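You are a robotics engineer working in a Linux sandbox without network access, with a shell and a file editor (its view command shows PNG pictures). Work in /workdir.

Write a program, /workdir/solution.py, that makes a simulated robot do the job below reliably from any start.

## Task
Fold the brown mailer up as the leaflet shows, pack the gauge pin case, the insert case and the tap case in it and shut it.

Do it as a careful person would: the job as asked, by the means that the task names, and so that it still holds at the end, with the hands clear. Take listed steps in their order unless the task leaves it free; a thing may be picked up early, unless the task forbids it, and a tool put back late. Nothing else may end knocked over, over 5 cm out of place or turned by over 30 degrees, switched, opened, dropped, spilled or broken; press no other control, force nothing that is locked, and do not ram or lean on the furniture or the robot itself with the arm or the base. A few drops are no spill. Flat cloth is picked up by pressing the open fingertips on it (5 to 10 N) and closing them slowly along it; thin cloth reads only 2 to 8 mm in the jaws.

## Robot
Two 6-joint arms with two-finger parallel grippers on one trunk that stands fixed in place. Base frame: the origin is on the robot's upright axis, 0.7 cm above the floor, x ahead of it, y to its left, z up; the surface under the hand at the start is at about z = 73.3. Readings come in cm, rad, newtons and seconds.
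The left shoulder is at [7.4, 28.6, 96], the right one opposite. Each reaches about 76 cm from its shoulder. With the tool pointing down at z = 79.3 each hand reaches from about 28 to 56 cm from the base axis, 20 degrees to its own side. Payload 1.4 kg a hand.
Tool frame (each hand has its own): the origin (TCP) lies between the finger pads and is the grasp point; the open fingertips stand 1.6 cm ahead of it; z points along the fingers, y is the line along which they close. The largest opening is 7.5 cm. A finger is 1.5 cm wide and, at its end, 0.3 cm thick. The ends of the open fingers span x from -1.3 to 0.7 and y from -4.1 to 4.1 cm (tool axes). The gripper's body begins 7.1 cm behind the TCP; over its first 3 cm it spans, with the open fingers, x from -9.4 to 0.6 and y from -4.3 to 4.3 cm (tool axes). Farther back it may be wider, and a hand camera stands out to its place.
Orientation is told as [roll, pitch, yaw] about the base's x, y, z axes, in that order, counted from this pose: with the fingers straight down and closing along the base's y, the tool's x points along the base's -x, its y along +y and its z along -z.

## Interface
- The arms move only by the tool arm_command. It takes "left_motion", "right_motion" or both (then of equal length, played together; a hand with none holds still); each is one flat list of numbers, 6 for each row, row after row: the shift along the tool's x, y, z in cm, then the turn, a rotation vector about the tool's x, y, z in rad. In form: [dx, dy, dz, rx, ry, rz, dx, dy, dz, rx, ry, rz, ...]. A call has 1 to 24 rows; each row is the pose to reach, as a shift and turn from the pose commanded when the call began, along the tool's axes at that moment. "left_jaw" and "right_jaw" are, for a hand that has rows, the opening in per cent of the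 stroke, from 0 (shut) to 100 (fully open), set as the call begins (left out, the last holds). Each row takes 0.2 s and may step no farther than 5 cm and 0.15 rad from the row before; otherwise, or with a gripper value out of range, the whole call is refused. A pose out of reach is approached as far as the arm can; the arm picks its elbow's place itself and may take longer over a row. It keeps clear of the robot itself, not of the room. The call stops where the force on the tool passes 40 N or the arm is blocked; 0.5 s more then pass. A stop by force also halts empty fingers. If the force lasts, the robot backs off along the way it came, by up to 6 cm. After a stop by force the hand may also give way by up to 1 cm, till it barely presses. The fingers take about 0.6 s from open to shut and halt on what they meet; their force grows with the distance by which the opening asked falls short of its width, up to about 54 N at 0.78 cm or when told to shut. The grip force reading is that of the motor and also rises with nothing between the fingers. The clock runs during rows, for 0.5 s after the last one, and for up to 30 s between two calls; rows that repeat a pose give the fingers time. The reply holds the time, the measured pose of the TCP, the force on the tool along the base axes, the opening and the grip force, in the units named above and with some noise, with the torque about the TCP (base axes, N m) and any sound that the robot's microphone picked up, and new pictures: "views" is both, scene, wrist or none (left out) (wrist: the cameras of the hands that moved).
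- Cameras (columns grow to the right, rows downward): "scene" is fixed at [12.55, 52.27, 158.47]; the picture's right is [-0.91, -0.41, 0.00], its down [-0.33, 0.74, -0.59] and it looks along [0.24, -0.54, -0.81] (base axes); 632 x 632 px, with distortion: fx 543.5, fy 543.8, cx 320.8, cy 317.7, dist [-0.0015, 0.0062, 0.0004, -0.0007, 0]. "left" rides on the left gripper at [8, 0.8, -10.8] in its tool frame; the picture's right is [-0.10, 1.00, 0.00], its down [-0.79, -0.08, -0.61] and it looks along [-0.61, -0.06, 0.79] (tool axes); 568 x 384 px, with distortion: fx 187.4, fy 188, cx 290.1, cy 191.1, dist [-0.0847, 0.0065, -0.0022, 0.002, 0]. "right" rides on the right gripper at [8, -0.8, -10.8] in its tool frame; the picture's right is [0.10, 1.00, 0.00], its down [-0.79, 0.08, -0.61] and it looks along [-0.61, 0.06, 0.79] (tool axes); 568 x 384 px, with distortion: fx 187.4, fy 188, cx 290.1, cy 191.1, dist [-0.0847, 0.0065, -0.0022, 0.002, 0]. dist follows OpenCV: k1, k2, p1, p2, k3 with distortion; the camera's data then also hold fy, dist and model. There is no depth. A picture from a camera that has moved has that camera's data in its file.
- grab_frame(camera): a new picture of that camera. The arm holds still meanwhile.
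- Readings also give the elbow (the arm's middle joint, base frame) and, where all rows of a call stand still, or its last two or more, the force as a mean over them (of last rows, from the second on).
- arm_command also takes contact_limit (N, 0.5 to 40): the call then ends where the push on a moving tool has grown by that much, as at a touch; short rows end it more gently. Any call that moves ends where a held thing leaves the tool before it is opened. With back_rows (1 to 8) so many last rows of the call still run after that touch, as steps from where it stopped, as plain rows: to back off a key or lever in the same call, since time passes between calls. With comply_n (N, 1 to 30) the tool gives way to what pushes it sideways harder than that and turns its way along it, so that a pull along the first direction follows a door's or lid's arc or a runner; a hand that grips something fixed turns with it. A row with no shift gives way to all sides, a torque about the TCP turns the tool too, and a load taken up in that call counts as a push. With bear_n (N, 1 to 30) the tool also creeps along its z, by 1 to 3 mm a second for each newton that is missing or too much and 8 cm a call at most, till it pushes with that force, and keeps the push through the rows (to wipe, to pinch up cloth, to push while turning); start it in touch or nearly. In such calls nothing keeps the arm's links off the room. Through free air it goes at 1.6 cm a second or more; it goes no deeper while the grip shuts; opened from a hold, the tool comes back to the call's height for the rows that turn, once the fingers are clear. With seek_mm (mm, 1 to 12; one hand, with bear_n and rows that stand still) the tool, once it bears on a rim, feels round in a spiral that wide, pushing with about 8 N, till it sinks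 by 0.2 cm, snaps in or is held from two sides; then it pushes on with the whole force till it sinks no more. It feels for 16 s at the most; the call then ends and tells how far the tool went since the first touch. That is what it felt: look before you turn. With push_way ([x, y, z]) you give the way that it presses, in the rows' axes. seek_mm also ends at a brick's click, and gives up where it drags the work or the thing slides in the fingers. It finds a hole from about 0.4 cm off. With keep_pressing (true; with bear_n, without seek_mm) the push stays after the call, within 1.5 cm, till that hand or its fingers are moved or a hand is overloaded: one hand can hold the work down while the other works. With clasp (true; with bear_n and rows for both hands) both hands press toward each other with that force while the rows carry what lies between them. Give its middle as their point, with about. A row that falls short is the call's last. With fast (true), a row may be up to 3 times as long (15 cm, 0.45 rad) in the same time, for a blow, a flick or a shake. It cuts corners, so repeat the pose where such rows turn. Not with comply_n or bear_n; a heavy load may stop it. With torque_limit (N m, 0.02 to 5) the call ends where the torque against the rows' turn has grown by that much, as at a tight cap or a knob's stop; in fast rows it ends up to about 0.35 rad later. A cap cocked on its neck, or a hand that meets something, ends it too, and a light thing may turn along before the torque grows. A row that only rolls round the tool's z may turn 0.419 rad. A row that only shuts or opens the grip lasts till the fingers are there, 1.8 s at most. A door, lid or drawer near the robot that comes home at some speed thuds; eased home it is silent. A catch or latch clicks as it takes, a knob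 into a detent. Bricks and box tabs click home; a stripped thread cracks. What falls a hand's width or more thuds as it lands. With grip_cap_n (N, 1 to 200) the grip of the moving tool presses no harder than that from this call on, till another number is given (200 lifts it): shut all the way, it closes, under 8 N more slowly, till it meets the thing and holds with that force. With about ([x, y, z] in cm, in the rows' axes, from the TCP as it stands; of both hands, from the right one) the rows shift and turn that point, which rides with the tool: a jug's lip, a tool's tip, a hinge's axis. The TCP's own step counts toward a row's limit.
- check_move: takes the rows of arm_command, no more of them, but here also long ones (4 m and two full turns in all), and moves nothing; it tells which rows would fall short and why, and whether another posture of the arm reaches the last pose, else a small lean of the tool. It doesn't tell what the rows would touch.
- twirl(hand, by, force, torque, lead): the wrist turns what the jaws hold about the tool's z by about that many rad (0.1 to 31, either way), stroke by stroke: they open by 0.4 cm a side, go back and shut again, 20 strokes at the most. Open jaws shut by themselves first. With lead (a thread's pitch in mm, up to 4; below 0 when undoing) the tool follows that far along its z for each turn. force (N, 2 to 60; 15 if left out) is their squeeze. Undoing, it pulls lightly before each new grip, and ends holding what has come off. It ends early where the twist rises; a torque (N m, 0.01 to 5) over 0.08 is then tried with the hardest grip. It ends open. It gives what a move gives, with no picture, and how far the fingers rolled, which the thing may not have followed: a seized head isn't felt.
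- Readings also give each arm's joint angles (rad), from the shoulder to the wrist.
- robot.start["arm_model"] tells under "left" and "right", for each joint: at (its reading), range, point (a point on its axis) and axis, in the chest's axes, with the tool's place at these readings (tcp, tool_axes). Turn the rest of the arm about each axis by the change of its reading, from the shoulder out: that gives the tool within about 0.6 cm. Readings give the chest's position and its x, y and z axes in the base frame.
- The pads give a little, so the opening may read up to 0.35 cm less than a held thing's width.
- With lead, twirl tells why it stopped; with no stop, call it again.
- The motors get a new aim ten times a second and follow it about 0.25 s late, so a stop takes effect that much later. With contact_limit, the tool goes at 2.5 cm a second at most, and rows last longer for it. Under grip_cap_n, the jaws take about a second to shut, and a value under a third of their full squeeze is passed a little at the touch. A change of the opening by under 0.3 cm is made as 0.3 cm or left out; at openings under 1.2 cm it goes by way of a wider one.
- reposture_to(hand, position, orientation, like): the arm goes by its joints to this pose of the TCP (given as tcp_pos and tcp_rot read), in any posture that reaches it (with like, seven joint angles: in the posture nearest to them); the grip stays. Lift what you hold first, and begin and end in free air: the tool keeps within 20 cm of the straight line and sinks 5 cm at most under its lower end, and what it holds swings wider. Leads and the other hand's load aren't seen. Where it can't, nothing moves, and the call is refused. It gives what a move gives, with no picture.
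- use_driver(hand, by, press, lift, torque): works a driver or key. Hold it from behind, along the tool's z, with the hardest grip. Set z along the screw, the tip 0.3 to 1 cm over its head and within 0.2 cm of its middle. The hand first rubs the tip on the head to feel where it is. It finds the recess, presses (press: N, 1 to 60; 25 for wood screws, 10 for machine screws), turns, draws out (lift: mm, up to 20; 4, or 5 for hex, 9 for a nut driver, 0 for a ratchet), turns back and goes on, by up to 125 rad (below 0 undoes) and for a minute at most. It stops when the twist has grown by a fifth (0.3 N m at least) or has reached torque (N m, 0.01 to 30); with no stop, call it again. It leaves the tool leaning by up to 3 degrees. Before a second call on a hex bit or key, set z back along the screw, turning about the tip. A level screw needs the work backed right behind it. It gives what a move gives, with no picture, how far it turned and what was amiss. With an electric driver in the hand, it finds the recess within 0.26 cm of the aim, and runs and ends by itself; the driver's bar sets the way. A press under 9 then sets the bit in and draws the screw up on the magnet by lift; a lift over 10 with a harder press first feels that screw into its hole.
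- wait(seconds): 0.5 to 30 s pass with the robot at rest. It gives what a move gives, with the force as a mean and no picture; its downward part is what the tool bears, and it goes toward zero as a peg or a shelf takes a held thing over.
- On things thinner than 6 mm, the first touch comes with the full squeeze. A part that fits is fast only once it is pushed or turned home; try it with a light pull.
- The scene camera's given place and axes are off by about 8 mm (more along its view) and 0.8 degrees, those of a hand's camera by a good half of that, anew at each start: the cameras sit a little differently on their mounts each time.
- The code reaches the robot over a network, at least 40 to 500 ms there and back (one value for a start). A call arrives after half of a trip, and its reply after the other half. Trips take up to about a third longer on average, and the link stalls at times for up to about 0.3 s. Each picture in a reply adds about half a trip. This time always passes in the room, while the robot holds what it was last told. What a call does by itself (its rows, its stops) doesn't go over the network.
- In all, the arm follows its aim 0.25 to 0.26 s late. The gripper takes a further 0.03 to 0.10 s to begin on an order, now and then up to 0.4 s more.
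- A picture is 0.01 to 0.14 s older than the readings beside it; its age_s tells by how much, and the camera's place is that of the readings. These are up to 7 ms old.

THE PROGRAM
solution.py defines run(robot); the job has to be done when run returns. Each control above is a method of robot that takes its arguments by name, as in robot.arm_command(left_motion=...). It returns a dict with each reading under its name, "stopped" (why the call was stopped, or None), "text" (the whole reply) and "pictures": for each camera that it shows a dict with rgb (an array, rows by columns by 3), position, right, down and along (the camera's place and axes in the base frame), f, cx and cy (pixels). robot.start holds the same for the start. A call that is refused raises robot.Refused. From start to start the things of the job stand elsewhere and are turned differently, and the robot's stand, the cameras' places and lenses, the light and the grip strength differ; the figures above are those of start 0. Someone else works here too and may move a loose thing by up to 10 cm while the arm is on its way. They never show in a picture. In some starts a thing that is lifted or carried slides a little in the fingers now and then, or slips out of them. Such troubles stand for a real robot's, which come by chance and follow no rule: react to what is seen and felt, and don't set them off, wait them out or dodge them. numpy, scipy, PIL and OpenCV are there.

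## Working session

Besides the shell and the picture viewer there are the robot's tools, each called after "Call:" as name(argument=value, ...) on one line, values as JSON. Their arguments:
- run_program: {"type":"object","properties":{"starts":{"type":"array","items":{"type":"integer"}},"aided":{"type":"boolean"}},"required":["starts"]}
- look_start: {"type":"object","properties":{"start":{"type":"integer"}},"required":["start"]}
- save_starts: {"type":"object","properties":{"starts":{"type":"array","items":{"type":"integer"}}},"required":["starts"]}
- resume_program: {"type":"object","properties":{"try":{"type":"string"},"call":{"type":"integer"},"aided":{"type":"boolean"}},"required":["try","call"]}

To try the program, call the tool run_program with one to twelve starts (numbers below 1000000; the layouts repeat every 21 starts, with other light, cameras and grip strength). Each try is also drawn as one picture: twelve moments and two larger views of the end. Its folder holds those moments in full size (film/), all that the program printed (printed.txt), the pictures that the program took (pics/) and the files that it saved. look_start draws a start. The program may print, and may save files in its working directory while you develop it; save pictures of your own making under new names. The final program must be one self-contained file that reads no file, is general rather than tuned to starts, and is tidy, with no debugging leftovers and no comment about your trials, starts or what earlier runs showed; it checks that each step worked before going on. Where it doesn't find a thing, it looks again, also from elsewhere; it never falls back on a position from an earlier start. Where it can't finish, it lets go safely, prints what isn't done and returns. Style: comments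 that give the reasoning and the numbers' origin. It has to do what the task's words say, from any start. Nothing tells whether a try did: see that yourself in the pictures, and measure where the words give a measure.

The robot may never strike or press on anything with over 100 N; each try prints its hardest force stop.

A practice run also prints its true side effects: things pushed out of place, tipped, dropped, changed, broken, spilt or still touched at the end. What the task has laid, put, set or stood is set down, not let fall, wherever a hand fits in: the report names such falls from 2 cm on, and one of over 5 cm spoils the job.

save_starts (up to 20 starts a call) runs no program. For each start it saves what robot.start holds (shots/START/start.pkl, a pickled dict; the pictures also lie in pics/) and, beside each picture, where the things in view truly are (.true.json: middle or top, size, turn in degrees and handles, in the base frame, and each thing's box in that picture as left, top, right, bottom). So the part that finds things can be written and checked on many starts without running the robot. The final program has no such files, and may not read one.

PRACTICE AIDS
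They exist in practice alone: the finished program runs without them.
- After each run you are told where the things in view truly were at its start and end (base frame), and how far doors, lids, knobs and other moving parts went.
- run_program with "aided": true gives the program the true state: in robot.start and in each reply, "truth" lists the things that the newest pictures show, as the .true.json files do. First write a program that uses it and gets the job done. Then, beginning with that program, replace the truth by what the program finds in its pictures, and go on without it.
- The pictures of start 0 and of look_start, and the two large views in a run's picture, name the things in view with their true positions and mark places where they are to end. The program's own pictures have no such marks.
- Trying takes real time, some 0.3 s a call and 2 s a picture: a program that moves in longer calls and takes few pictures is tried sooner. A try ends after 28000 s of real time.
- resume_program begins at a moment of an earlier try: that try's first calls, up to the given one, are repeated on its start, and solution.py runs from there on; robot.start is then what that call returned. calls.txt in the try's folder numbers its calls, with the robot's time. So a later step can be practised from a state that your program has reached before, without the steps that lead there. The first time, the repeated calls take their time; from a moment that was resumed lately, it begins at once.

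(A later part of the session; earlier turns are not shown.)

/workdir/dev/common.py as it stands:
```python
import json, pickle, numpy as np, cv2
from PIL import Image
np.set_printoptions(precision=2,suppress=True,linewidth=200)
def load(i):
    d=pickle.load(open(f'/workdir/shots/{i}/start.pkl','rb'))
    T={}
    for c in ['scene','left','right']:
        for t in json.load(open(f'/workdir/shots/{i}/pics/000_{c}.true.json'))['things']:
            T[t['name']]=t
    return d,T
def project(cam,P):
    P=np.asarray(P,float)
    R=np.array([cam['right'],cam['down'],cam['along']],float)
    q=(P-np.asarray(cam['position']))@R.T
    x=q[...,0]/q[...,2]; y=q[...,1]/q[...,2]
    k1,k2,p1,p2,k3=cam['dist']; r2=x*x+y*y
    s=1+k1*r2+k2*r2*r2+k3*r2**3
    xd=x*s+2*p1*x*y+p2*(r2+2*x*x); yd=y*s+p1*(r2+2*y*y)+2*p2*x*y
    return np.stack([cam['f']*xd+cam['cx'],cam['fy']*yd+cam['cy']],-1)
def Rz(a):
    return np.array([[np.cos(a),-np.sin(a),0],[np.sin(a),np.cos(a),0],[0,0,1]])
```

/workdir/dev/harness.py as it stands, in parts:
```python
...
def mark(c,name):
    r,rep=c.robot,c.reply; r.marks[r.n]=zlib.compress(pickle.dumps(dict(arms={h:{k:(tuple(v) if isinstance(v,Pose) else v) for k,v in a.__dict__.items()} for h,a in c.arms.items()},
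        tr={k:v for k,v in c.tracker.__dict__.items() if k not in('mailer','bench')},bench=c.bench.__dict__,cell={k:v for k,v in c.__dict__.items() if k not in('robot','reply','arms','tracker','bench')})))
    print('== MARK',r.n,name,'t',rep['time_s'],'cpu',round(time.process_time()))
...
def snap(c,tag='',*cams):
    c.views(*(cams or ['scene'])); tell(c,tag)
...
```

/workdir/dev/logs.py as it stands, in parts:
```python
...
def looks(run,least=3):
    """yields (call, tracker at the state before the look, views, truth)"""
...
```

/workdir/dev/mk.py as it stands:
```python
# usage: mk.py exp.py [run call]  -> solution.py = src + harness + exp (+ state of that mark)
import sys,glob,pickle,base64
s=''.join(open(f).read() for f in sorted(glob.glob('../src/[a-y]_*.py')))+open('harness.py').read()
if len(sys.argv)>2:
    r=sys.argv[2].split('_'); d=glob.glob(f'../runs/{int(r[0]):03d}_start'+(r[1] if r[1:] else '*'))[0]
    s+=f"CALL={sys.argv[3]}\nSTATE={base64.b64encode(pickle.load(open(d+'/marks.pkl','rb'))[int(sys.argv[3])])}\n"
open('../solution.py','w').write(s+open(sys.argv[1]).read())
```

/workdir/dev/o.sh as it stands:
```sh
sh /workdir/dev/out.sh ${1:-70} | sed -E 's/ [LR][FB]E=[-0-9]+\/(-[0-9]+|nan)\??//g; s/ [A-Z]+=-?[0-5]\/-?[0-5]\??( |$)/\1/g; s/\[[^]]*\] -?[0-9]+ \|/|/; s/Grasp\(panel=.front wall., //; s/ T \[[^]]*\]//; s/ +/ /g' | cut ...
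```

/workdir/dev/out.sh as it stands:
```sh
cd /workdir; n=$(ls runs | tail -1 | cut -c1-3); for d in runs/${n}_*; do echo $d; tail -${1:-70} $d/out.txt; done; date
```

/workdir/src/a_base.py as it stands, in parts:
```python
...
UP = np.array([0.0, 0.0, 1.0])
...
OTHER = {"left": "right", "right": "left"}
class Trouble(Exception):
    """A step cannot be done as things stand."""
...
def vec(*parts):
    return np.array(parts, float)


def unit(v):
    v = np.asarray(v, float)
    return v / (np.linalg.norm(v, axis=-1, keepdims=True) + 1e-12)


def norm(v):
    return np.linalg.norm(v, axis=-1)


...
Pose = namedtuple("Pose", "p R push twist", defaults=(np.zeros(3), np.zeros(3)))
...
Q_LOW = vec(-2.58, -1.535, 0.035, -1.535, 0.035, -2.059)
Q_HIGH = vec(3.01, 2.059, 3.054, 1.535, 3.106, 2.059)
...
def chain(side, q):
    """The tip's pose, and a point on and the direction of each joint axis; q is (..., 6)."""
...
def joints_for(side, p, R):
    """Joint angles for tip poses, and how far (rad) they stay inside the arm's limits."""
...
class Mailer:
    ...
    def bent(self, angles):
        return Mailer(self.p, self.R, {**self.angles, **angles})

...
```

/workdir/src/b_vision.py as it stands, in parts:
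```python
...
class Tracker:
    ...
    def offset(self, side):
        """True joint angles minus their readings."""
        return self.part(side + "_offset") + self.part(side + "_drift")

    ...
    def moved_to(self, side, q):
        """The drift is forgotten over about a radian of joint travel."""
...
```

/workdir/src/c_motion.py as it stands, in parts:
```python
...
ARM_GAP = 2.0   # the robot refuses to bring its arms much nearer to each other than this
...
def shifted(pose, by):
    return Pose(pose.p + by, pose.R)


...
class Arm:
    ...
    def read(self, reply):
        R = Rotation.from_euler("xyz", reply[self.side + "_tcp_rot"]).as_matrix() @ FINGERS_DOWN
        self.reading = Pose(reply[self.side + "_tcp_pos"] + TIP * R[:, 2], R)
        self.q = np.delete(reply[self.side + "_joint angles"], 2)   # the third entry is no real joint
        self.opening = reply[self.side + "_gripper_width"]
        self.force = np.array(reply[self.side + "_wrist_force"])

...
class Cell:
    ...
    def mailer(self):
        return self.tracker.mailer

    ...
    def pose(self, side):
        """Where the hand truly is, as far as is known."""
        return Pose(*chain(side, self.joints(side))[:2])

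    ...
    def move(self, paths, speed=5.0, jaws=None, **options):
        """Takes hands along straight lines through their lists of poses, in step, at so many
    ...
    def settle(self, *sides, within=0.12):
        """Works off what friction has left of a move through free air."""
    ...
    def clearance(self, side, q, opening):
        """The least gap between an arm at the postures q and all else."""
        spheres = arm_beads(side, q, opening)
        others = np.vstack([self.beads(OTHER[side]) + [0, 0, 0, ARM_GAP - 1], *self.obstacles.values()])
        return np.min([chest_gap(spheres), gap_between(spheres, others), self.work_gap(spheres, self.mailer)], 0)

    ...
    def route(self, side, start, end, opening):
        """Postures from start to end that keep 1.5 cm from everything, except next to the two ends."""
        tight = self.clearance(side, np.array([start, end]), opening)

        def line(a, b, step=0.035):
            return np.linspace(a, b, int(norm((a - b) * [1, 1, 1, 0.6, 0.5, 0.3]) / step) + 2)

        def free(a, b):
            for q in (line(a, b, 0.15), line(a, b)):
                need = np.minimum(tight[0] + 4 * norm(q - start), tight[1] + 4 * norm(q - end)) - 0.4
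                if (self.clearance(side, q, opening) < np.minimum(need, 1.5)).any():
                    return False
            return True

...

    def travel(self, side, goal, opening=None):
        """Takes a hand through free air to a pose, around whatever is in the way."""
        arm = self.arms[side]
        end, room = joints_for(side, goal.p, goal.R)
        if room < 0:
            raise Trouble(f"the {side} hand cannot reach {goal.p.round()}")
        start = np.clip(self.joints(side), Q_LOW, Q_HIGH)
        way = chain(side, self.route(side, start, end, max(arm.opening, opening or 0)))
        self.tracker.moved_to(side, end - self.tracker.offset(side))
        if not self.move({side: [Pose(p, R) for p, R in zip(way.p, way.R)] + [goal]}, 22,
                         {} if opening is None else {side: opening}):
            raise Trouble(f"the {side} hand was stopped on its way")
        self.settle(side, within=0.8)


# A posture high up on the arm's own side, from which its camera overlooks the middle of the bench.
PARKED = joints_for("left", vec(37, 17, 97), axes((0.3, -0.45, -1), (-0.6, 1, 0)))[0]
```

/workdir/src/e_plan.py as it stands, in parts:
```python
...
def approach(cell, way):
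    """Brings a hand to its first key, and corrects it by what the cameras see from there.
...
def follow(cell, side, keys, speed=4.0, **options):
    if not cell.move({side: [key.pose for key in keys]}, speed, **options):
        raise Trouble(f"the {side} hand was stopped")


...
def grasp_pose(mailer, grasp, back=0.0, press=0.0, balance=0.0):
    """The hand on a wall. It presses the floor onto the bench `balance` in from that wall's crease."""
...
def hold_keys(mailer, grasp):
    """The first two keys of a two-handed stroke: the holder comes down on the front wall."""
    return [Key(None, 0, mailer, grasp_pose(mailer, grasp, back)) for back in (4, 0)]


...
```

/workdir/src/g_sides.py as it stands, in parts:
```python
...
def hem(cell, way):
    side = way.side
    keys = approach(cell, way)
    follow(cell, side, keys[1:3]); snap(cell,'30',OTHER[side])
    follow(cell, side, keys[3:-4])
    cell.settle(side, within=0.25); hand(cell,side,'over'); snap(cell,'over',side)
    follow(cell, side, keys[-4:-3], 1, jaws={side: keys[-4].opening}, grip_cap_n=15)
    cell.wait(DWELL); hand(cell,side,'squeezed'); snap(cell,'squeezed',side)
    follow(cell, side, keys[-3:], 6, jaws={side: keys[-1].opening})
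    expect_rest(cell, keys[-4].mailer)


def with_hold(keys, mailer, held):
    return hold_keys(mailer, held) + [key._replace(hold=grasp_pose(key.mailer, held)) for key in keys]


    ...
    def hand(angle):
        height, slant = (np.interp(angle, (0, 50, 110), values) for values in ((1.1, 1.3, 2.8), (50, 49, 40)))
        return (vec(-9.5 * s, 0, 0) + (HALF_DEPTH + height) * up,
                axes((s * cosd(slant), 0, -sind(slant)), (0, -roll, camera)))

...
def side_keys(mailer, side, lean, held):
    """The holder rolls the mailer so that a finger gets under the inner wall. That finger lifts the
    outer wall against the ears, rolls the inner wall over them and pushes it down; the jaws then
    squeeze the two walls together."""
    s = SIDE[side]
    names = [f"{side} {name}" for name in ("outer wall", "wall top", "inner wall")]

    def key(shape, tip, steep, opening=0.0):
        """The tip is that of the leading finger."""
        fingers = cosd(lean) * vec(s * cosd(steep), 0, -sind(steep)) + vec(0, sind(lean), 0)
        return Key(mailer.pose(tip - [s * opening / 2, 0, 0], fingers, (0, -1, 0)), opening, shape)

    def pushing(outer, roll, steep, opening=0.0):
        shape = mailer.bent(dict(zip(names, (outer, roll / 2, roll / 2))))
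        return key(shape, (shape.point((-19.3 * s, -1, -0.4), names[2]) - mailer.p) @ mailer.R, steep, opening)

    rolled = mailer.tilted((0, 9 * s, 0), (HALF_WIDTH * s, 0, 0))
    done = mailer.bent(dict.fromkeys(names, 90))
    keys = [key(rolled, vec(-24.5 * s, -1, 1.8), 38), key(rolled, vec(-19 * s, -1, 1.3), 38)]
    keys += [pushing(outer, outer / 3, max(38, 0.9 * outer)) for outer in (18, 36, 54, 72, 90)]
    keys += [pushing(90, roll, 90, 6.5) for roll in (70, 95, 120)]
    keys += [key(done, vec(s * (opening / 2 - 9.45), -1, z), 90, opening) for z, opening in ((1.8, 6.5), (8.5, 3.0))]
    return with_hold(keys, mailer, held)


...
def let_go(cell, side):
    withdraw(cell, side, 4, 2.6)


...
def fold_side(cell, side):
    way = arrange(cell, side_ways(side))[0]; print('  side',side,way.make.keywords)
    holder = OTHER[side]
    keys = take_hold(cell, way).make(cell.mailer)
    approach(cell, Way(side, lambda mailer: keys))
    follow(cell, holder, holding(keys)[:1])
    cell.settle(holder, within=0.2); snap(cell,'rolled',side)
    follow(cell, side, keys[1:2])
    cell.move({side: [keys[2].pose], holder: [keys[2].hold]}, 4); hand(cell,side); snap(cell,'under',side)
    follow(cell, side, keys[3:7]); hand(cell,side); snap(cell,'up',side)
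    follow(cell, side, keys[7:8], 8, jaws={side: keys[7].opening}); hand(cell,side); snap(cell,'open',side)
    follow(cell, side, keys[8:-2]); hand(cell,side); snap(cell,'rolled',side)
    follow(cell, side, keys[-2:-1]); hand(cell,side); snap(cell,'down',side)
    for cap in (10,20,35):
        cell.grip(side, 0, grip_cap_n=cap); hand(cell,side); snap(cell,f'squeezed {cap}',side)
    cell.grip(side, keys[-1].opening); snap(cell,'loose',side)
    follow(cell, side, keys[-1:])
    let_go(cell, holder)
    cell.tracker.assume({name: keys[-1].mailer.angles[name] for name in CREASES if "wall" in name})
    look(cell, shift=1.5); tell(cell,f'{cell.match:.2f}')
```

```bash
sh /workdir/dev/o.sh 80
```

```text
runs/032_start3
 carry left {'slant': 75, 'along': -4, 'camera': -1} [ 44. -4. -90.01] goal [ 44. -4. -90.01]
 213 l carried at [ 0.6 -12.9 3.5] err [-0.2 -0. 0.2] [-0. 0. -1.] F [ 2. 7. -2.] w 0.25
 >> 219 carried 0.86 | 44.5 -4.3 74.2 -91.0 0 FW=81/81 BW=80/81 LFE=87/87
 ear left {'wall': 'back', 'side': 'left', 'camera': 1, 'roll': 0.15, 'held': along=5.0, slant=60, camera=1)}
 >> 239 30 | 44.5 -4.2 74.4 -91.0 2 FW=81/83 BW=80/81 LFE=86/87 LBE=-13/24
 241 l over at [-6.8 5.7 3.6] err [ 0. 0.1 -0. ] [-0. 0. 0.] F [-2. -8. 3.] w 5.25
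 >> 242 over | 44.6 -4.3 74.2 -91.0 0 FW=81/81 BW=80/77 LFE=86/87 LBE=-13/130
 244 l squeezed at [-6.9 5.3 3.6] err [0.1 0.3 0.4] [1. 0. 0.] F [ 0. 6. -4.] w 1.83
 >> 245 squeezed | 44.7 -4.3 74.2 -92.0 0 FW=81/81 BW=80/86 LFE=86/87 LBE=-13/152
 >> 252 0.93 | 44.7 -4.3 74.2 -91.0 0 FW=81/81 BW=77/78? LFE=86/87 LBE=89/91
== MARK 252 ear t 438.1 cpu 5
 ear right {'wall': 'front', 'side': 'right', 'camera': 1, 'roll': 0, 'held': along=-5.0, slant=60, camera=-1)}
 >> 279 30 | 46.1 -3.9 74.3 -90.0 0 FW=81/79 BW=77/78 RFE=-16/18 LFE=86/87 LBE=88/91
 282 r over at [ 7.1 -5.6 3.2] err [-0. 0.1 -0. ] [-0. 0. -0.] F [ 2. 4. -2.] w 5.35
 >> 283 over | 46.1 -3.8 74.3 -90.0 0 FW=81/78 BW=77/78 RFE=-16/132 LFE=86/87 LBE=88/91
 285 r squeezed at [ 7. -5.1 3.3] err [-0.1 -0. 0.2] [-0. 1. 0.] F [ 2. -2. 2.] w 1.89
 >> 286 squeezed | 46.2 -3.9 74.3 -90.0 1 FW=81/78 BW=77/78 RFE=-16/153 LFE=86/87 LBE=88/91
 >> 293 0.95 | 46.1 -4.0 74.2 -90.0 0 FW=78/78 BW=77/78? RFE=84/91 LFE=86/87 LBE=88/91
== MARK 293 ear t 505.6 cpu 6
 ear right {'wall': 'back', 'side': 'right', 'camera': 1, 'roll': 0, 'held': along=-5.0, slant=60, camera=-1)}
 >> 316 30 | 47.2 -3.7 74.2 -89.0 0 FW=78/77 BW=77/78 RFE=86/91 RBE=-9/17 LFE=86/87 LBE=88/91
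 321 r over at [7.4 6.4 3.9] err [0.2 0.6 0.5] [ 2. 0. -0.] F [6. 6. 7.] w 5.29
 >> 322 over | 47.3 -3.5 74.2 -88.0 0 FW=78/77 BW=77/73 RFE=86/91 RBE=-9/123 LFE=86/87 LBE=88/91
 324 r squeezed at [6.6 5.7 4.1] err [-0.5 0.5 1. ] [ 2. 0. -0.] F [ 2. -1. 2.] w 1.83
 >> 325 squeezed | 47.4 -3.4 74.2 -88.0 0 FW=78/77 BW=77/86 RFE=86/91 RBE=-9/156 LFE=86/87 LBE=88/91
 >> 332 0.94 | 47.4 -3.5 74.2 -88.0 0 FW=77/77 BW=81/86? RFE=86/91 RBE=89/94 LFE=86/87 LBE=88/91
== MARK 332 ear t 566.6 cpu 7
 side left {'side': 'left', 'lean': 25, 'held': along=5.0, slant=60, camera=1)}
 >> 360 rolled | 46.7 -3.3 76.4 -87.0 9 FW=77/77 BW=81/82 RFE=86/91 RBE=90/94 RLW=-0/-4? LFE=86/87 LBE=89/91?
 362 l at [-18.7 -1. 2.6] err [-0.2 -0.1 -0.3] [-0. 0. -0.] F [-1. 4. -5.] w 0.0
 >> 363 under | 46.5 -3.1 74.4 -88.0 1 FW=77/78 BW=81/82 RFE=86/91 RBE=90/94 LFE=86/87 LBE=89/91 LOW=0/19 LWT=0/8 LIW=0/7
 364 l at [-8.8 -0.4 9.4] err [-0.7 0.4 0.2] [ 1. 0. -1.] F [-6. -5. 1.] w 0.0
 >> 365 up | 46.5 -3.5 74.2 -89.0 0 FW=77/78 BW=81/82 RFE=86/91 RBE=90/94 LFE=86/90 LBE=89/91 LOW=0/90 LWT=0/6
 366 l at [-9.7 -0.3 8.6] err [-0. 0.5 0.8] [ 1. -1. -0.] F [-5. -6. 3.] w 6.51
 >> 367 open | 46.4 -3.6 74.2 -89.0 0 FW=77/78 BW=81/82? RFE=86/91 RBE=90/94 LFE=86/101 LBE=89/106 LOW=0/92 LWT=0/38 LIW=0/14
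 368 l at [-9.2 -0.2 6.3] err [0.2 0.6 1.3] [ 2. -1. -1.] F [0. 0. 6.] w 6.51
 >> 369 rolled | 46.4 -3.6 74.2 -89.0 0 FW=77/78 BW=81/82? RFE=86/91 RBE=90/94 LFE=86/97 LBE=89/96 LOW=0/91 LWT=0/68 LIW=0/25
 370 l at [-8.5 0.2 2.9] err [0.7 1. 1.1] [ 3. -2. -0.] F [1. 0. 4.] w 6.51
 >> 371 down | 46.4 -3.5 74.2 -89.0 0 FW=77/78 BW=81/82 RFE=86/91 RBE=90/94 LFE=86/92 LBE=89/91 LOW=0/89 LWT=0/68 LIW=0/67
 372 l at [-9.1 0.1 2.5] err [0.1 0.9 0.7] [ 3. -0. 0.] F [-2. -2. 4.] w 1.51
 >> 373 squeezed 10 | 46.2 -3.2 74.2 -88.0 0 FW=77/79 BW=81/82 RFE=86/91 RBE=90/94 LFE=86/90 LBE=89/89 LOW=0/90 LWT=0/60 LIW=0/110
 374 l at [-9.3 0.1 2.5] err [-0.2 0.9 0.7] [ 3. -0. 0.] F [-2. -1. 6.] w 0.86
 >> 375 squeezed 20 | 46.2 -3.2 74.3 -88.0 0 FW=77/80 BW=81/82 RFE=86/91 RBE=90/94 LFE=86/90 LBE=89/90 LOW=0/90 LWT=0/60 LIW=0/120
 376 l at [-9.3 0. 2.5] err [-0.1 0.8 0.7] [3. 0. 0.] F [-1. -2. 6.] w 0.84
 >> 377 squeezed 35 | 46.1 -3.3 74.3 -88.0 0 FW=77/80 BW=81/82 RFE=86/91 RBE=90/94 LFE=86/90 LBE=89/90 LOW=0/90 LWT=0/60 LIW=0/120
 >> 379 loose | 46.2 -3.2 74.2 -88.0 0 FW=77/79 BW=81/82 RFE=86/91 RBE=90/94 LFE=86/89 LBE=89/90 LOW=0/89 LWT=0/53 LIW=0/108
 >> 386 0.77 | 46.1 -3.1 74.2 -88.0 0 FW=79/79 BW=81/82? RFE=87/91 RBE=91/94 LFE=86/87 LBE=89/90 LOW=92/51 LWT=89/36 LIW=90/65
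== MARK 386 side t 634.2 cpu 8
 side right {'side': 'right', 'lean': 25, 'held': along=-5.0, slant=45, camera=-1)}
 >> 413 rolled | 45.7 -2.4 75.9 -87.0 10 FW=79/79 BW=81/82 RFE=87/91 RBE=91/94? LFE=86/87 LBE=89/90 LOW=92/39 LWT=90/36 LIW=90/65
 415 r at [19.1 -1.4 2.6] err [-0.1 -0.1 -0.3] [-0. -0. -0.] F [ 4. 4. -4.] w 0.0
 >> 416 under | 46.2 -3.1 74.7 -87.0 3 FW=79/76 BW=81/82 RFE=87/91 RBE=91/94 ROW=1/16 RWT=1/8 RIW=1/7 LFE=86/87 LBE=89/90 LOW=92/39 LWT=90/36 LIW=90/65
 417 r at [ 9. -1.3 9.2] err [ 0.2 -0.1 -0.1] [-0. -0. -0.] F [ 5. -7. -0.] w 0.0
 >> 418 up | 46.2 -2.2 74.3 -86.0 0 FW=79/78 BW=81/82? RFE=87/93 RBE=91/94 ROW=1/91 RWT=1/6 RLW=-0/-4 LFE=86/87 LBE=89/90 LOW=92/39 LWT=90/36 LIW=90/65
 419 r at [10. -1.2 8.4] err [-0.3 0. 0.6] [1. 1. 0.] F [ 3. -6. 3.] w 6.49
 >> 420 open | 46.2 -2.1 74.2 -86.0 0 FW=79/78 BW=81/82? RFE=87/104 RBE=91/112 ROW=1/93 RWT=1/37 RIW=1/14 LFE=86/87 LBE=89/90 LOW=92/39 LWT=90/36 LIW=90/65
 421 r at [ 9.6 -1. 5.8] err [-0.4 0.2 0.8] [1. 0. 0.] F [ 1. -1. 7.] w 6.49
 >> 422 rolled | 46.2 -2.1 74.2 -86.0 0 FW=79/78 BW=81/82? RFE=87/102 RBE=91/105 ROW=1/92 RWT=1/69 RIW=1/34 LFE=86/87 LBE=89/90 LOW=92/39 LWT=90/36 LIW=90/65
 423 r at [ 8.9 -0.2 2.6] err [-0.9 0.9 0.8] [2. 1. 0.] F [1. 1. 5.] w 6.51
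 >> 424 down | 46.1 -2.2 74.2 -86.0 0 FW=79/78 BW=81/82? RFE=87/89 RBE=91/90 ROW=1/88 RWT=1/65 RIW=1/77 LFE=86/87 LBE=89/90 LOW=92/39 LWT=90/36 LIW=90/65
 425 r at [ 9.1 -0.4 2.2] err [-0.7 0.8 0.5] [ 2. 1. -0.] F [ 1. -2. 4.] w 1.78
 >> 426 squeezed 10 | 45.8 -2.5 74.2 -87.0 0 FW=79/78 BW=81/82? RFE=87/89 RBE=91/89 ROW=1/89 RWT=1/57 RIW=1/110 LFE=86/87 LBE=89/90 LOW=92/39 LWT=90/36 LIW=90/65
 427 r at [ 9.4 -0.4 2.2] err [-0.4 0.7 0.4] [ 2. -0. -1.] F [ 0. -2. 5.] w 0.88
 >> 428 squeezed 20 | 45.8 -2.5 74.3 -87.0 1 FW=79/79 BW=81/82? RFE=87/90 RBE=91/90 ROW=1/90 RWT=1/58 RIW=1/121 LFE=86/87 LBE=89/90 LOW=92/39 LWT=90/36 LIW=90/65
 429 r at [ 9.4 -0.4 2.2] err [-0.4 0.7 0.4] [ 2. -0. -1.] F [ 1. -1. 5.] w 0.84
 >> 430 squeezed 35 | 45.8 -2.5 74.3 -87.0 1 FW=79/80 BW=81/82? RFE=87/90 RBE=91/90 ROW=1/90 RWT=1/58 RIW=1/121 LFE=86/87 LBE=89/90 LOW=92/39 LWT=90/36 LIW=90/65
 >> 432 loose | 45.8 -2.6 74.3 -87.0 1 FW=79/80 BW=81/82? RFE=87/89 RBE=91/90 ROW=1/89 RWT=1/50 RIW=1/111 LFE=86/87 LBE=89/90 LOW=92/39 LWT=90/36 LIW=90/65
 >> 439 0.69 | 45.7 -2.7 74.2 -88.0 0 FW=79/78 BW=80/82? RFE=87/88 RBE=91/90 ROW=93/50 RWT=90/35 RIW=90/66 LFE=86/87 LBE=89/90? LOW=91/39 LWT=89/36 LIW=90/65
== MARK 439 side t 700.1 cpu 9
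== MARK 439 end t 700.1 cpu 9
Mon Jan 4 02:18:36 UTC 2027
```

```bash
cd /workdir
python - <<'E'
f=open('src/g_sides.py').read()
f=f.replace('''    return hold_keys(mailer, held) + [key._replace(hold=grasp_pose(key.mailer, held)) for key in keys]
''','''    """The holder keeps the front wall square."""
    return hold_keys(mailer, held) + [key._replace(hold=grasp_pose(key.mailer.bent({"front wall": 90}), held)) for key in keys]
''')
f=f.replace('''    keys += [key(done, vec(s * (opening / 2 - 9.45), -1, z), 90, opening) for z, opening in ((1.8, 6.5), (8.5, 3.0))]
''','''    keys += [key(done, vec(s * (opening - 10.05), -1, z), 90, opening, 6)
             for z, opening in ((3.6, 4.5), (2.9, 3.0), (2.2, 1.8), (1.3, 1.1))]
    keys += [key(done, vec(s * (3.0 / 2 - 9.45), -1, z), 90, 3.0) for z in (2, 8.5)]
''')
f=f.replace("def key(shape, tip, steep, opening=0.0):","def key(shape, tip, steep, opening=0.0, press=0.0):").replace("fingers, (0, -1, 0)), opening, shape)","fingers, (0, -1, 0), -press * UP), opening, shape)")
f=f.replace("def pushing(outer, roll, steep, opening=0.0):","def pushing(outer, roll, steep, opening=0.0, press=0.0):").replace("@ mailer.R, steep, opening)","@ mailer.R, steep, opening, press)")
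f=f.replace("[pushing(90, roll, 90, 6.5) for roll in (70, 95, 120)]","[pushing(90, roll, 90, 4.5, press) for roll, press in ((65, 1), (90, 4), (115, 5))]")
a=f.index("    follow(cell, side, keys[8:-2])"); b=f.index("    let_go(cell, holder)")
f=f[:a]+'''    follow(cell, side, keys[8:-6]); hand(cell,side); snap(cell,'rolled',side)
    for key in keys[-6:-2]:
        follow(cell, side, [key], 1.5, jaws={side: key.opening}, grip_cap_n=25); hand(cell,side); snap(cell,f'down {cell.reply[side+"_grasp_force"]}',side)
    mark(cell,'down')
    follow(cell, side, keys[-2:-1], 2, jaws={side: keys[-1].opening}); snap(cell,'loose',side)
    follow(cell, side, keys[-1:])
'''+f[b:]
f=f.replace('''    keys = approach(cell, way)
    follow(cell, side, keys[1:3]); snap(cell,'30',OTHER[side])
    follow(cell, side, keys[3:-4])
    cell.settle(side, within=0.25); hand(cell,side,'over'); snap(cell,'over',side)
''','''    keys = approach(cell, way)
    follow(cell, side, keys[1:-4])
    cell.settle(side, within=0.25); hand(cell,side,'over')
''')
f=f.replace("; snap(cell,'rolled',side)\n    follow(cell, side, keys[1:2])","\n    follow(cell, side, keys[1:2])").replace("; hand(cell,side); snap(cell,'under',side)","")
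open('src/g_sides.py','w').write(f)
E
cd dev; cat > x9.py <<'E'
def main(c):
    fold_side(c,'left')
E
python mk.py x9.py 32_3 332; python dry.py 3; tail -3 ../tmp/out.txt | cut -c1-150
```

```text
  >> 374 loose [46.9 -3.4 74.1] -88 | None None FW=77/nan? BW=82/nan? RFE=86/nan? RBE=89/nan? LFE=86/nan? LBE=88/nan?
  >> 381 0.86 [47.  -3.4 74.1] -88 | None None FW=78/nan? BW=82/nan? RFE=86/nan? RBE=89/nan? LFE=86/nan? LBE=88/nan? LOW=89/nan? LWT=90/nan? LIW=90/na
== MARK 381 end t 56.499999999999986 cpu 3
```

Call:
resume_program(try="032_start3", call=332, aided=true)

```text
start 3: the program ran to its end; ended at 584 s after 9 calls; force stops 0; side effects: none; picture: runs/033_start3/film.png
truly, at the start (base frame, cm): brown mailer middle [42.0, 0.8, 74.2], turned -110.0 degrees; gauge pin case middle [44.8, -24.6, 74.9], turned -126.0 degrees; brown mailer inside top [42.4, 0.6, 74.4], turned -110.0 degrees; insert case middle [55.7, 45.8, 74.9], turned -39.0 degrees; tap case middle [61.0, -29.6, 74.9], turned -155.0 degrees; brown mailer front wall middle [34.2, 3.6, 74.2], turned to 0.0 degrees (shut 90.0, open 0.0); brown mailer left front ear middle [38.4, 14.7, 74.2], turned to -0.0 degrees (shut 90.0, open 0.0); brown mailer right front ear middle [30.3, -7.6, 74.2], turned to -0.0 degrees (shut 90.0, open 0.0); brown mailer left outer wall middle [46.4, 12.8, 74.2], turned to -0.0 degrees (shut 90.0, open 0.0); brown mailer left wall top middle [47.5, 15.8, 74.2], turned to 0.0 degrees (shut 90.0, open 0.0); brown mailer right outer wall middle [37.7, -11.2, 74.2], turned to -0.0 degrees (shut 90.0, open 0.0); brown mailer left inner wall middle [48.6, 18.8, 74.2], turned to 0.0 degrees (shut 90.0, open 0.0); brown mailer right wall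 top middle [36.6, -14.3, 74.2], turned to 0.0 degrees (shut 90.0, open 0.0); brown mailer back wall middle [49.8, -2.1, 74.2], turned to -0.0 degrees (shut 90.0, open 0.0); brown mailer right inner wall middle [35.5, -17.2, 74.2], turned to 0.0 degrees (shut 90.0, open 0.0); brown mailer left back ear middle [53.7, 9.1, 74.2], turned to 0.0 degrees (shut 90.0, open 0.0)
truly, at the end (base frame, cm): brown mailer middle [48.8, -3.3, 74.2], turned -83.0 degrees; gauge pin case middle [46.1, -30.6, 74.9], turned -163.0 degrees; brown mailer inside top [49.2, -3.2, 74.4], turned -83.0 degrees; insert case middle [55.7, 45.8, 74.9], turned -39.0 degrees; tap case middle [57.7, -27.4, 74.9], turned -129.0 degrees; brown mailer right front ear middle [46.2, -13.1, 77.5], turned to 91.3 degrees (shut 90.0, open 0.0); brown mailer front wall middle [42.8, -4.0, 77.0], turned to 76.2 degrees (shut 90.0, open 0.0); brown mailer right outer wall middle [50.4, -15.9, 74.2], turned to -0.0 degrees (shut 90.0, open 0.0); brown mailer right back ear middle [53.4, -12.1, 77.3], turned to 93.7 degrees (shut 90.0, open 0.0); brown mailer right wall top middle [50.8, -19.1, 74.2], turned to -0.1 degrees (shut 90.0, open 0.0); brown mailer right inner wall middle [51.2, -22.3, 74.2], turned to 0.1 degrees (shut 90.0, open 0.0); brown mailer right lid wing middle [57.1, -13.1, 85.2], turned to -4.0 degrees (shut 90.0, open 0.0); brown mailer back wall middle [54.5, -2.5, 77.1], turned to 82.4 degrees (shut 90.0, open 0.0); brown mailer lid middle [55.6, -2.4, 85.2], turned to 0.5 degrees (shut 90.0, open 0.0); brown mailer left front ear middle [43.9, 5.8, 77.5], turned to 86.7 degrees (shut 90.0, open 0.0); brown mailer tuck flap middle [56.5, -2.3, 92.9], turned to 0.0 degrees (shut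 90.0, open 0.0)
truly, parts that move: brown mailer front wall turns from 90 (shut) to 0 (open) degrees: 0 at the start, 0 to 83 on the way, 76.2 at the end; brown mailer left front ear turns from 90 (shut) to 0 (open) degrees: -0 at the start, -0 to 86.8 on the way, 86.7 at the end; brown mailer right front ear turns from 90 (shut) to 0 (open) degrees: -0 at the start, -14.5 to 152.8 on the way, 91.3 at the end; brown mailer left outer wall turns from 90 (shut) to 0 (open) degrees: -0 at the start, -0 to 0.3 on the way, 0.2 at the end; brown mailer left wall top turns from 90 (shut) to 0 (open) degrees: 0 at the start, 0 to 0 on the way, -0 at the end; brown mailer right outer wall turns from 90 (shut) to 0 (open) degrees: -0 at the start, -0.1 to 0.3 on the way, -0 at the end; brown mailer left inner wall turns from 90 (shut) to 0 (open) degrees: 0 at the start, 0 to 0 on the way, 0 at the end; brown mailer right wall top turns from 90 (shut) to 0 (open) degrees: 0 at the start, -0.1 to 0.1 on the way, -0.1 at the end
```

```bash
sh /workdir/dev/o.sh 80 | sed -E 's/ R[A-Z]+=[^ ]+//g; s/=[-0-9]+\//=/g'
```

```text
runs/033_start3
 side left {'side': 'left', 'lean': 25, 'held': along=5.0, slant=45, camera=1)}
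 File "solution.py", line 1735, in fold_side
 keys = take_hold(cell, way).make(cell.mailer)
 File "solution.py", line 1345, in take_hold
 keys = approach(cell, Way(holder, lambda mailer: [key._replace(opening=2.6) for key in holding(way.make(mailer))]))
 File "solution.py", line 1290, in approach
 raise Trouble("the mailer is not where it was")
<run_path>.Trouble: the mailer is not where it was
Mon Jan 4 02:25:05 UTC 2027
```

```bash
cd /workdir && python - <<'E'
c=open('src/c_motion.py').read()
a=c.index('    def travel('); b=c.index('# A posture high up')
c=c[:a]+'''    def doorstep(self, side, pose, opening):
        """A pose with more room round it than a tight one has, a straight step away."""
        ways = unit([-pose.R[:, 2], *(way for way in itertools.product((-1, 0, 1), (-1, 0, 1), (0, 1)) if any(way))])
        q, room = joints_for(side, pose.p + ways[:, None] * np.linspace(0, 3.5, 6)[:, None], pose.R)
        gaps = np.where(room > 0, self.clearance(side, q, opening), -9)
        best = np.argmax(gaps.mean(1) + 3 * gaps[:, 1:].min(1))
        return shifted(pose, 3.5 * ways[best]) if gaps[best, 0] < min(3, gaps[best, -1] - 0.5) else pose

    def travel(self, side, goal, opening=None):
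        """Takes a hand through free air to a pose, around whatever is in the way."""
        arm, here = self.arms[side], self.pose(side)
        q, room = joints_for(side, goal.p, goal.R)
        if room < 0:
            raise Trouble(f"the {side} hand cannot reach {goal.p.round()}")
        width = max(arm.opening, opening or 0)
        first, last = self.doorstep(side, here, arm.opening), self.doorstep(side, goal, width)
        start, end = (np.clip(joints_for(side, pose.p, pose.R)[0], Q_LOW, Q_HIGH) for pose in (first, last))
        way = chain(side, self.route(side, start, end, width))
        self.tracker.moved_to(side, q - self.tracker.offset(side))
        legs = [([first], 8, {})] * (first is not here)
        legs += [([Pose(p, R) for p, R in zip(way.p, way.R)], 22, {} if opening is None else {side: opening})]
        for path, speed, jaws in legs + [([goal], 8, {})] * (last is not goal):
            if not self.move({side: path}, speed, jaws):
                raise Trouble(f"the {side} hand was stopped on its way")
        self.settle(side, within=0.8)


'''+c[b:]
c=c.replace("keep 1.5 cm from everything","keep 2.5 cm from everything").replace("tight[0] + 4 * norm(q - start), tight[1] + 4 * norm(q - end)","tight[0] + 5 * norm(q - start), tight[1] + 5 * norm(q - end)").replace("np.minimum(need, 1.5)","np.minimum(need, 2.5)").replace("[0, 0, 0, ARM_GAP - 1]","[0, 0, 0, ARM_GAP - 1.5]")
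open('src/c_motion.py','w').write(c)
E
cd dev; python mk.py x9.py 32_3 332; python dry.py 3; tail -1 ../tmp/out.txt | cut -c1-150
```

```text
== MARK 385 end t 59.09999999999998 cpu 3
```

Call:
resume_program(try="032_start3", call=332, aided=true)

```text
start 3: the program ran to its end; ended at 620 s after 40 calls; force stops 0; side effects: lot mailer front is still touched; lot mailer left side is still touched; lot mailer left inner is still touched; picture: runs/034_start3/film.png
truly, at the start (base frame, cm): brown mailer middle [42.0, 0.8, 74.2], turned -110.0 degrees; gauge pin case middle [44.8, -24.6, 74.9], turned -126.0 degrees; brown mailer inside top [42.4, 0.6, 74.4], turned -110.0 degrees; insert case middle [55.7, 45.8, 74.9], turned -39.0 degrees; tap case middle [61.0, -29.6, 74.9], turned -155.0 degrees; brown mailer front wall middle [34.2, 3.6, 74.2], turned to 0.0 degrees (shut 90.0, open 0.0); brown mailer left front ear middle [38.4, 14.7, 74.2], turned to -0.0 degrees (shut 90.0, open 0.0); brown mailer right front ear middle [30.3, -7.6, 74.2], turned to -0.0 degrees (shut 90.0, open 0.0); brown mailer left outer wall middle [46.4, 12.8, 74.2], turned to -0.0 degrees (shut 90.0, open 0.0); brown mailer left wall top middle [47.5, 15.8, 74.2], turned to 0.0 degrees (shut 90.0, open 0.0); brown mailer right outer wall middle [37.7, -11.2, 74.2], turned to -0.0 degrees (shut 90.0, open 0.0); brown mailer left inner wall middle [48.6, 18.8, 74.2], turned to 0.0 degrees (shut 90.0, open 0.0); brown mailer right wall top middle [36.6, -14.3, 74.2], turned to 0.0 degrees (shut 90.0, open 0.0); brown mailer back wall middle [49.8, -2.1, 74.2], turned to -0.0 degrees (shut 90.0, open 0.0); brown mailer right inner wall middle [35.5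, -17.2, 74.2], turned to 0.0 degrees (shut 90.0, open 0.0); brown mailer left back ear middle [53.7, 9.1, 74.2], turned to 0.0 degrees (shut 90.0, open 0.0)
truly, at the end (base frame, cm): brown mailer middle [47.5, -3.3, 74.2], turned -85.0 degrees; gauge pin case middle [46.1, -30.6, 74.9], turned -163.0 degrees; insert case middle [55.7, 45.8, 74.9], turned -39.0 degrees; tap case middle [57.7, -27.4, 74.9], turned -129.0 degrees; brown mailer left front ear middle [43.7, 5.9, 76.9], turned to 89.5 degrees (shut 90.0, open 0.0); brown mailer left inner wall middle [46.7, 5.3, 77.4], turned to 95.3 degrees (shut 90.0, open 0.0); brown mailer left outer wall middle [46.6, 6.5, 77.2], turned to 89.9 degrees (shut 90.0, open 0.0); brown mailer left wall top middle [46.7, 6.2, 80.1], turned to 74.7 degrees (shut 90.0, open 0.0); brown mailer right front ear middle [45.3, -13.0, 76.9], turned to 91.3 degrees (shut 90.0, open 0.0); brown mailer left back ear middle [50.1, 6.4, 77.3], turned to 90.9 degrees (shut 90.0, open 0.0); brown mailer front wall middle [42.2, -3.8, 77.1], turned to 91.3 degrees (shut 90.0, open 0.0); brown mailer right back ear middle [51.7, -12.3, 77.3], turned to 93.6 degrees (shut 90.0, open 0.0); brown mailer right outer wall middle [48.5, -16.0, 74.3], turned to 0.8 degrees (shut 90.0, open 0.0); brown mailer left lid wing middle [53.3, 8.0, 85.2], turned to 1.3 degrees (shut 90.0, open 0.0); brown mailer back wall middle [53.2, -2.8, 77.1], turned to 82.2 degrees (shut 90.0, open 0.0); brown mailer right wall top middle [48.8, -19.2, 74.3], turned to 1.2 degrees (shut 90.0, open 0.0)
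truly, parts that move: brown mailer front wall turns from 90 (shut) to 0 (open) degrees: 0 at the start, 0 to 91.7 on the way, 91.3 at the end; brown mailer left front ear turns from 90 (shut) to 0 (open) degrees: -0 at the start, -0 to 90.3 on the way, 89.5 at the end; brown mailer right front ear turns from 90 (shut) to 0 (open) degrees: -0 at the start, -0 to 91.4 on the way, 91.3 at the end; brown mailer left outer wall turns from 90 (shut) to 0 (open) degrees: -0 at the start, -0 to 90.4 on the way, 89.9 at the end; brown mailer left wall top turns from 90 (shut) to 0 (open) degrees: 0 at the start, 0 to 79.3 on the way, 74.7 at the end; brown mailer right outer wall turns from 90 (shut) to 0 (open) degrees: -0 at the start, -0 to 7.2 on the way, 0.8 at the end; brown mailer left inner wall turns from 90 (shut) to 0 (open) degrees: 0 at the start, 0 to 95.3 on the way, 95.3 at the end; brown mailer right wall top turns from 90 (shut) to 0 (open) degrees: 0 at the start, -0.1 to 1.2 on the way, 1.2 at the end
```

```bash
sh /workdir/dev/o.sh 80 | sed -E 's/ R[A-Z]+=[^ ]+//g; s/=[-0-9]+\//=/g'
```

```text
runs/034_start3
 side left {'side': 'left', 'lean': 25, 'held': along=5.0, slant=45, camera=1)}
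 362 l at [-9.4 -0.7 9.5] err [-1.1 0.2 0.2] [-0. 1. -0.] F [-5. -4. -0.] w 0.0
 >> 363 up | 47.5 -3.4 74.2 -85.0 0 FW=92 BW=82 LFE=90 LBE=91 LOW=90 LIW=4
 364 l at [-10.2 -0.9 8.8] err [-1.2 0.1 0.7] [-0. 2. -1.] F [-6. -6. 2.] w 4.43
 >> 365 open | 47.5 -3.5 74.2 -85.0 0 FW=92 BW=82? LFE=90 LBE=91 LOW=90 LWT=29 LIW=12
 366 l at [-9.6 -0.8 6.1] err [-1.2 0.1 0.8] [-1. 2. -0.] F [-2. -1. 10.] w 4.43
 >> 367 rolled | 47.5 -3.5 74.2 -85.0 0 FW=92 BW=82? LFE=90 LBE=91 LOW=90 LWT=66 LIW=36
 368 l at [-8.1 -1.5 3. ] err [-0.5 -0.5 -0.6] [-2. 1. -1.] F [-3. -3. 3.] w 4.45
 >> 369 down 0.3 | 47.5 -3.4 74.2 -85.0 0 FW=91 BW=82 LFE=89 LBE=89 LOW=87 LWT=73 LIW=66
 370 l at [-9.1 -1.4 2. ] err [-0.7 -0.5 -1. ] [-3. 1. -1.] F [4. 3. 2.] w 3.17
 >> 371 down 0.6 | 47.5 -3.4 74.2 -85.0 0 FW=91 BW=82 LFE=89 LBE=89 LOW=89 LWT=79 LIW=80
 !! 372 stopped in row 4 (left hand): the held thing left the tool; the commanded pose is now the measured one
 File "solution.py", line 1825, in main
 fold_side(c,'left')
 File "solution.py", line 1757, in fold_side
 follow(cell, side, [key], 1.5, jaws={side: key.opening}, grip_cap_n=25); hand(cell,side); snap(cell,f'down {cell.reply[side+"_grasp_force"]}',side)
 File "solution.py", line 1310, in follow
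 raise Trouble(f"the {side} hand was stopped")
<run_path>.Trouble: the left hand was stopped
Mon Jan 4 02:27:33 UTC 2027
```

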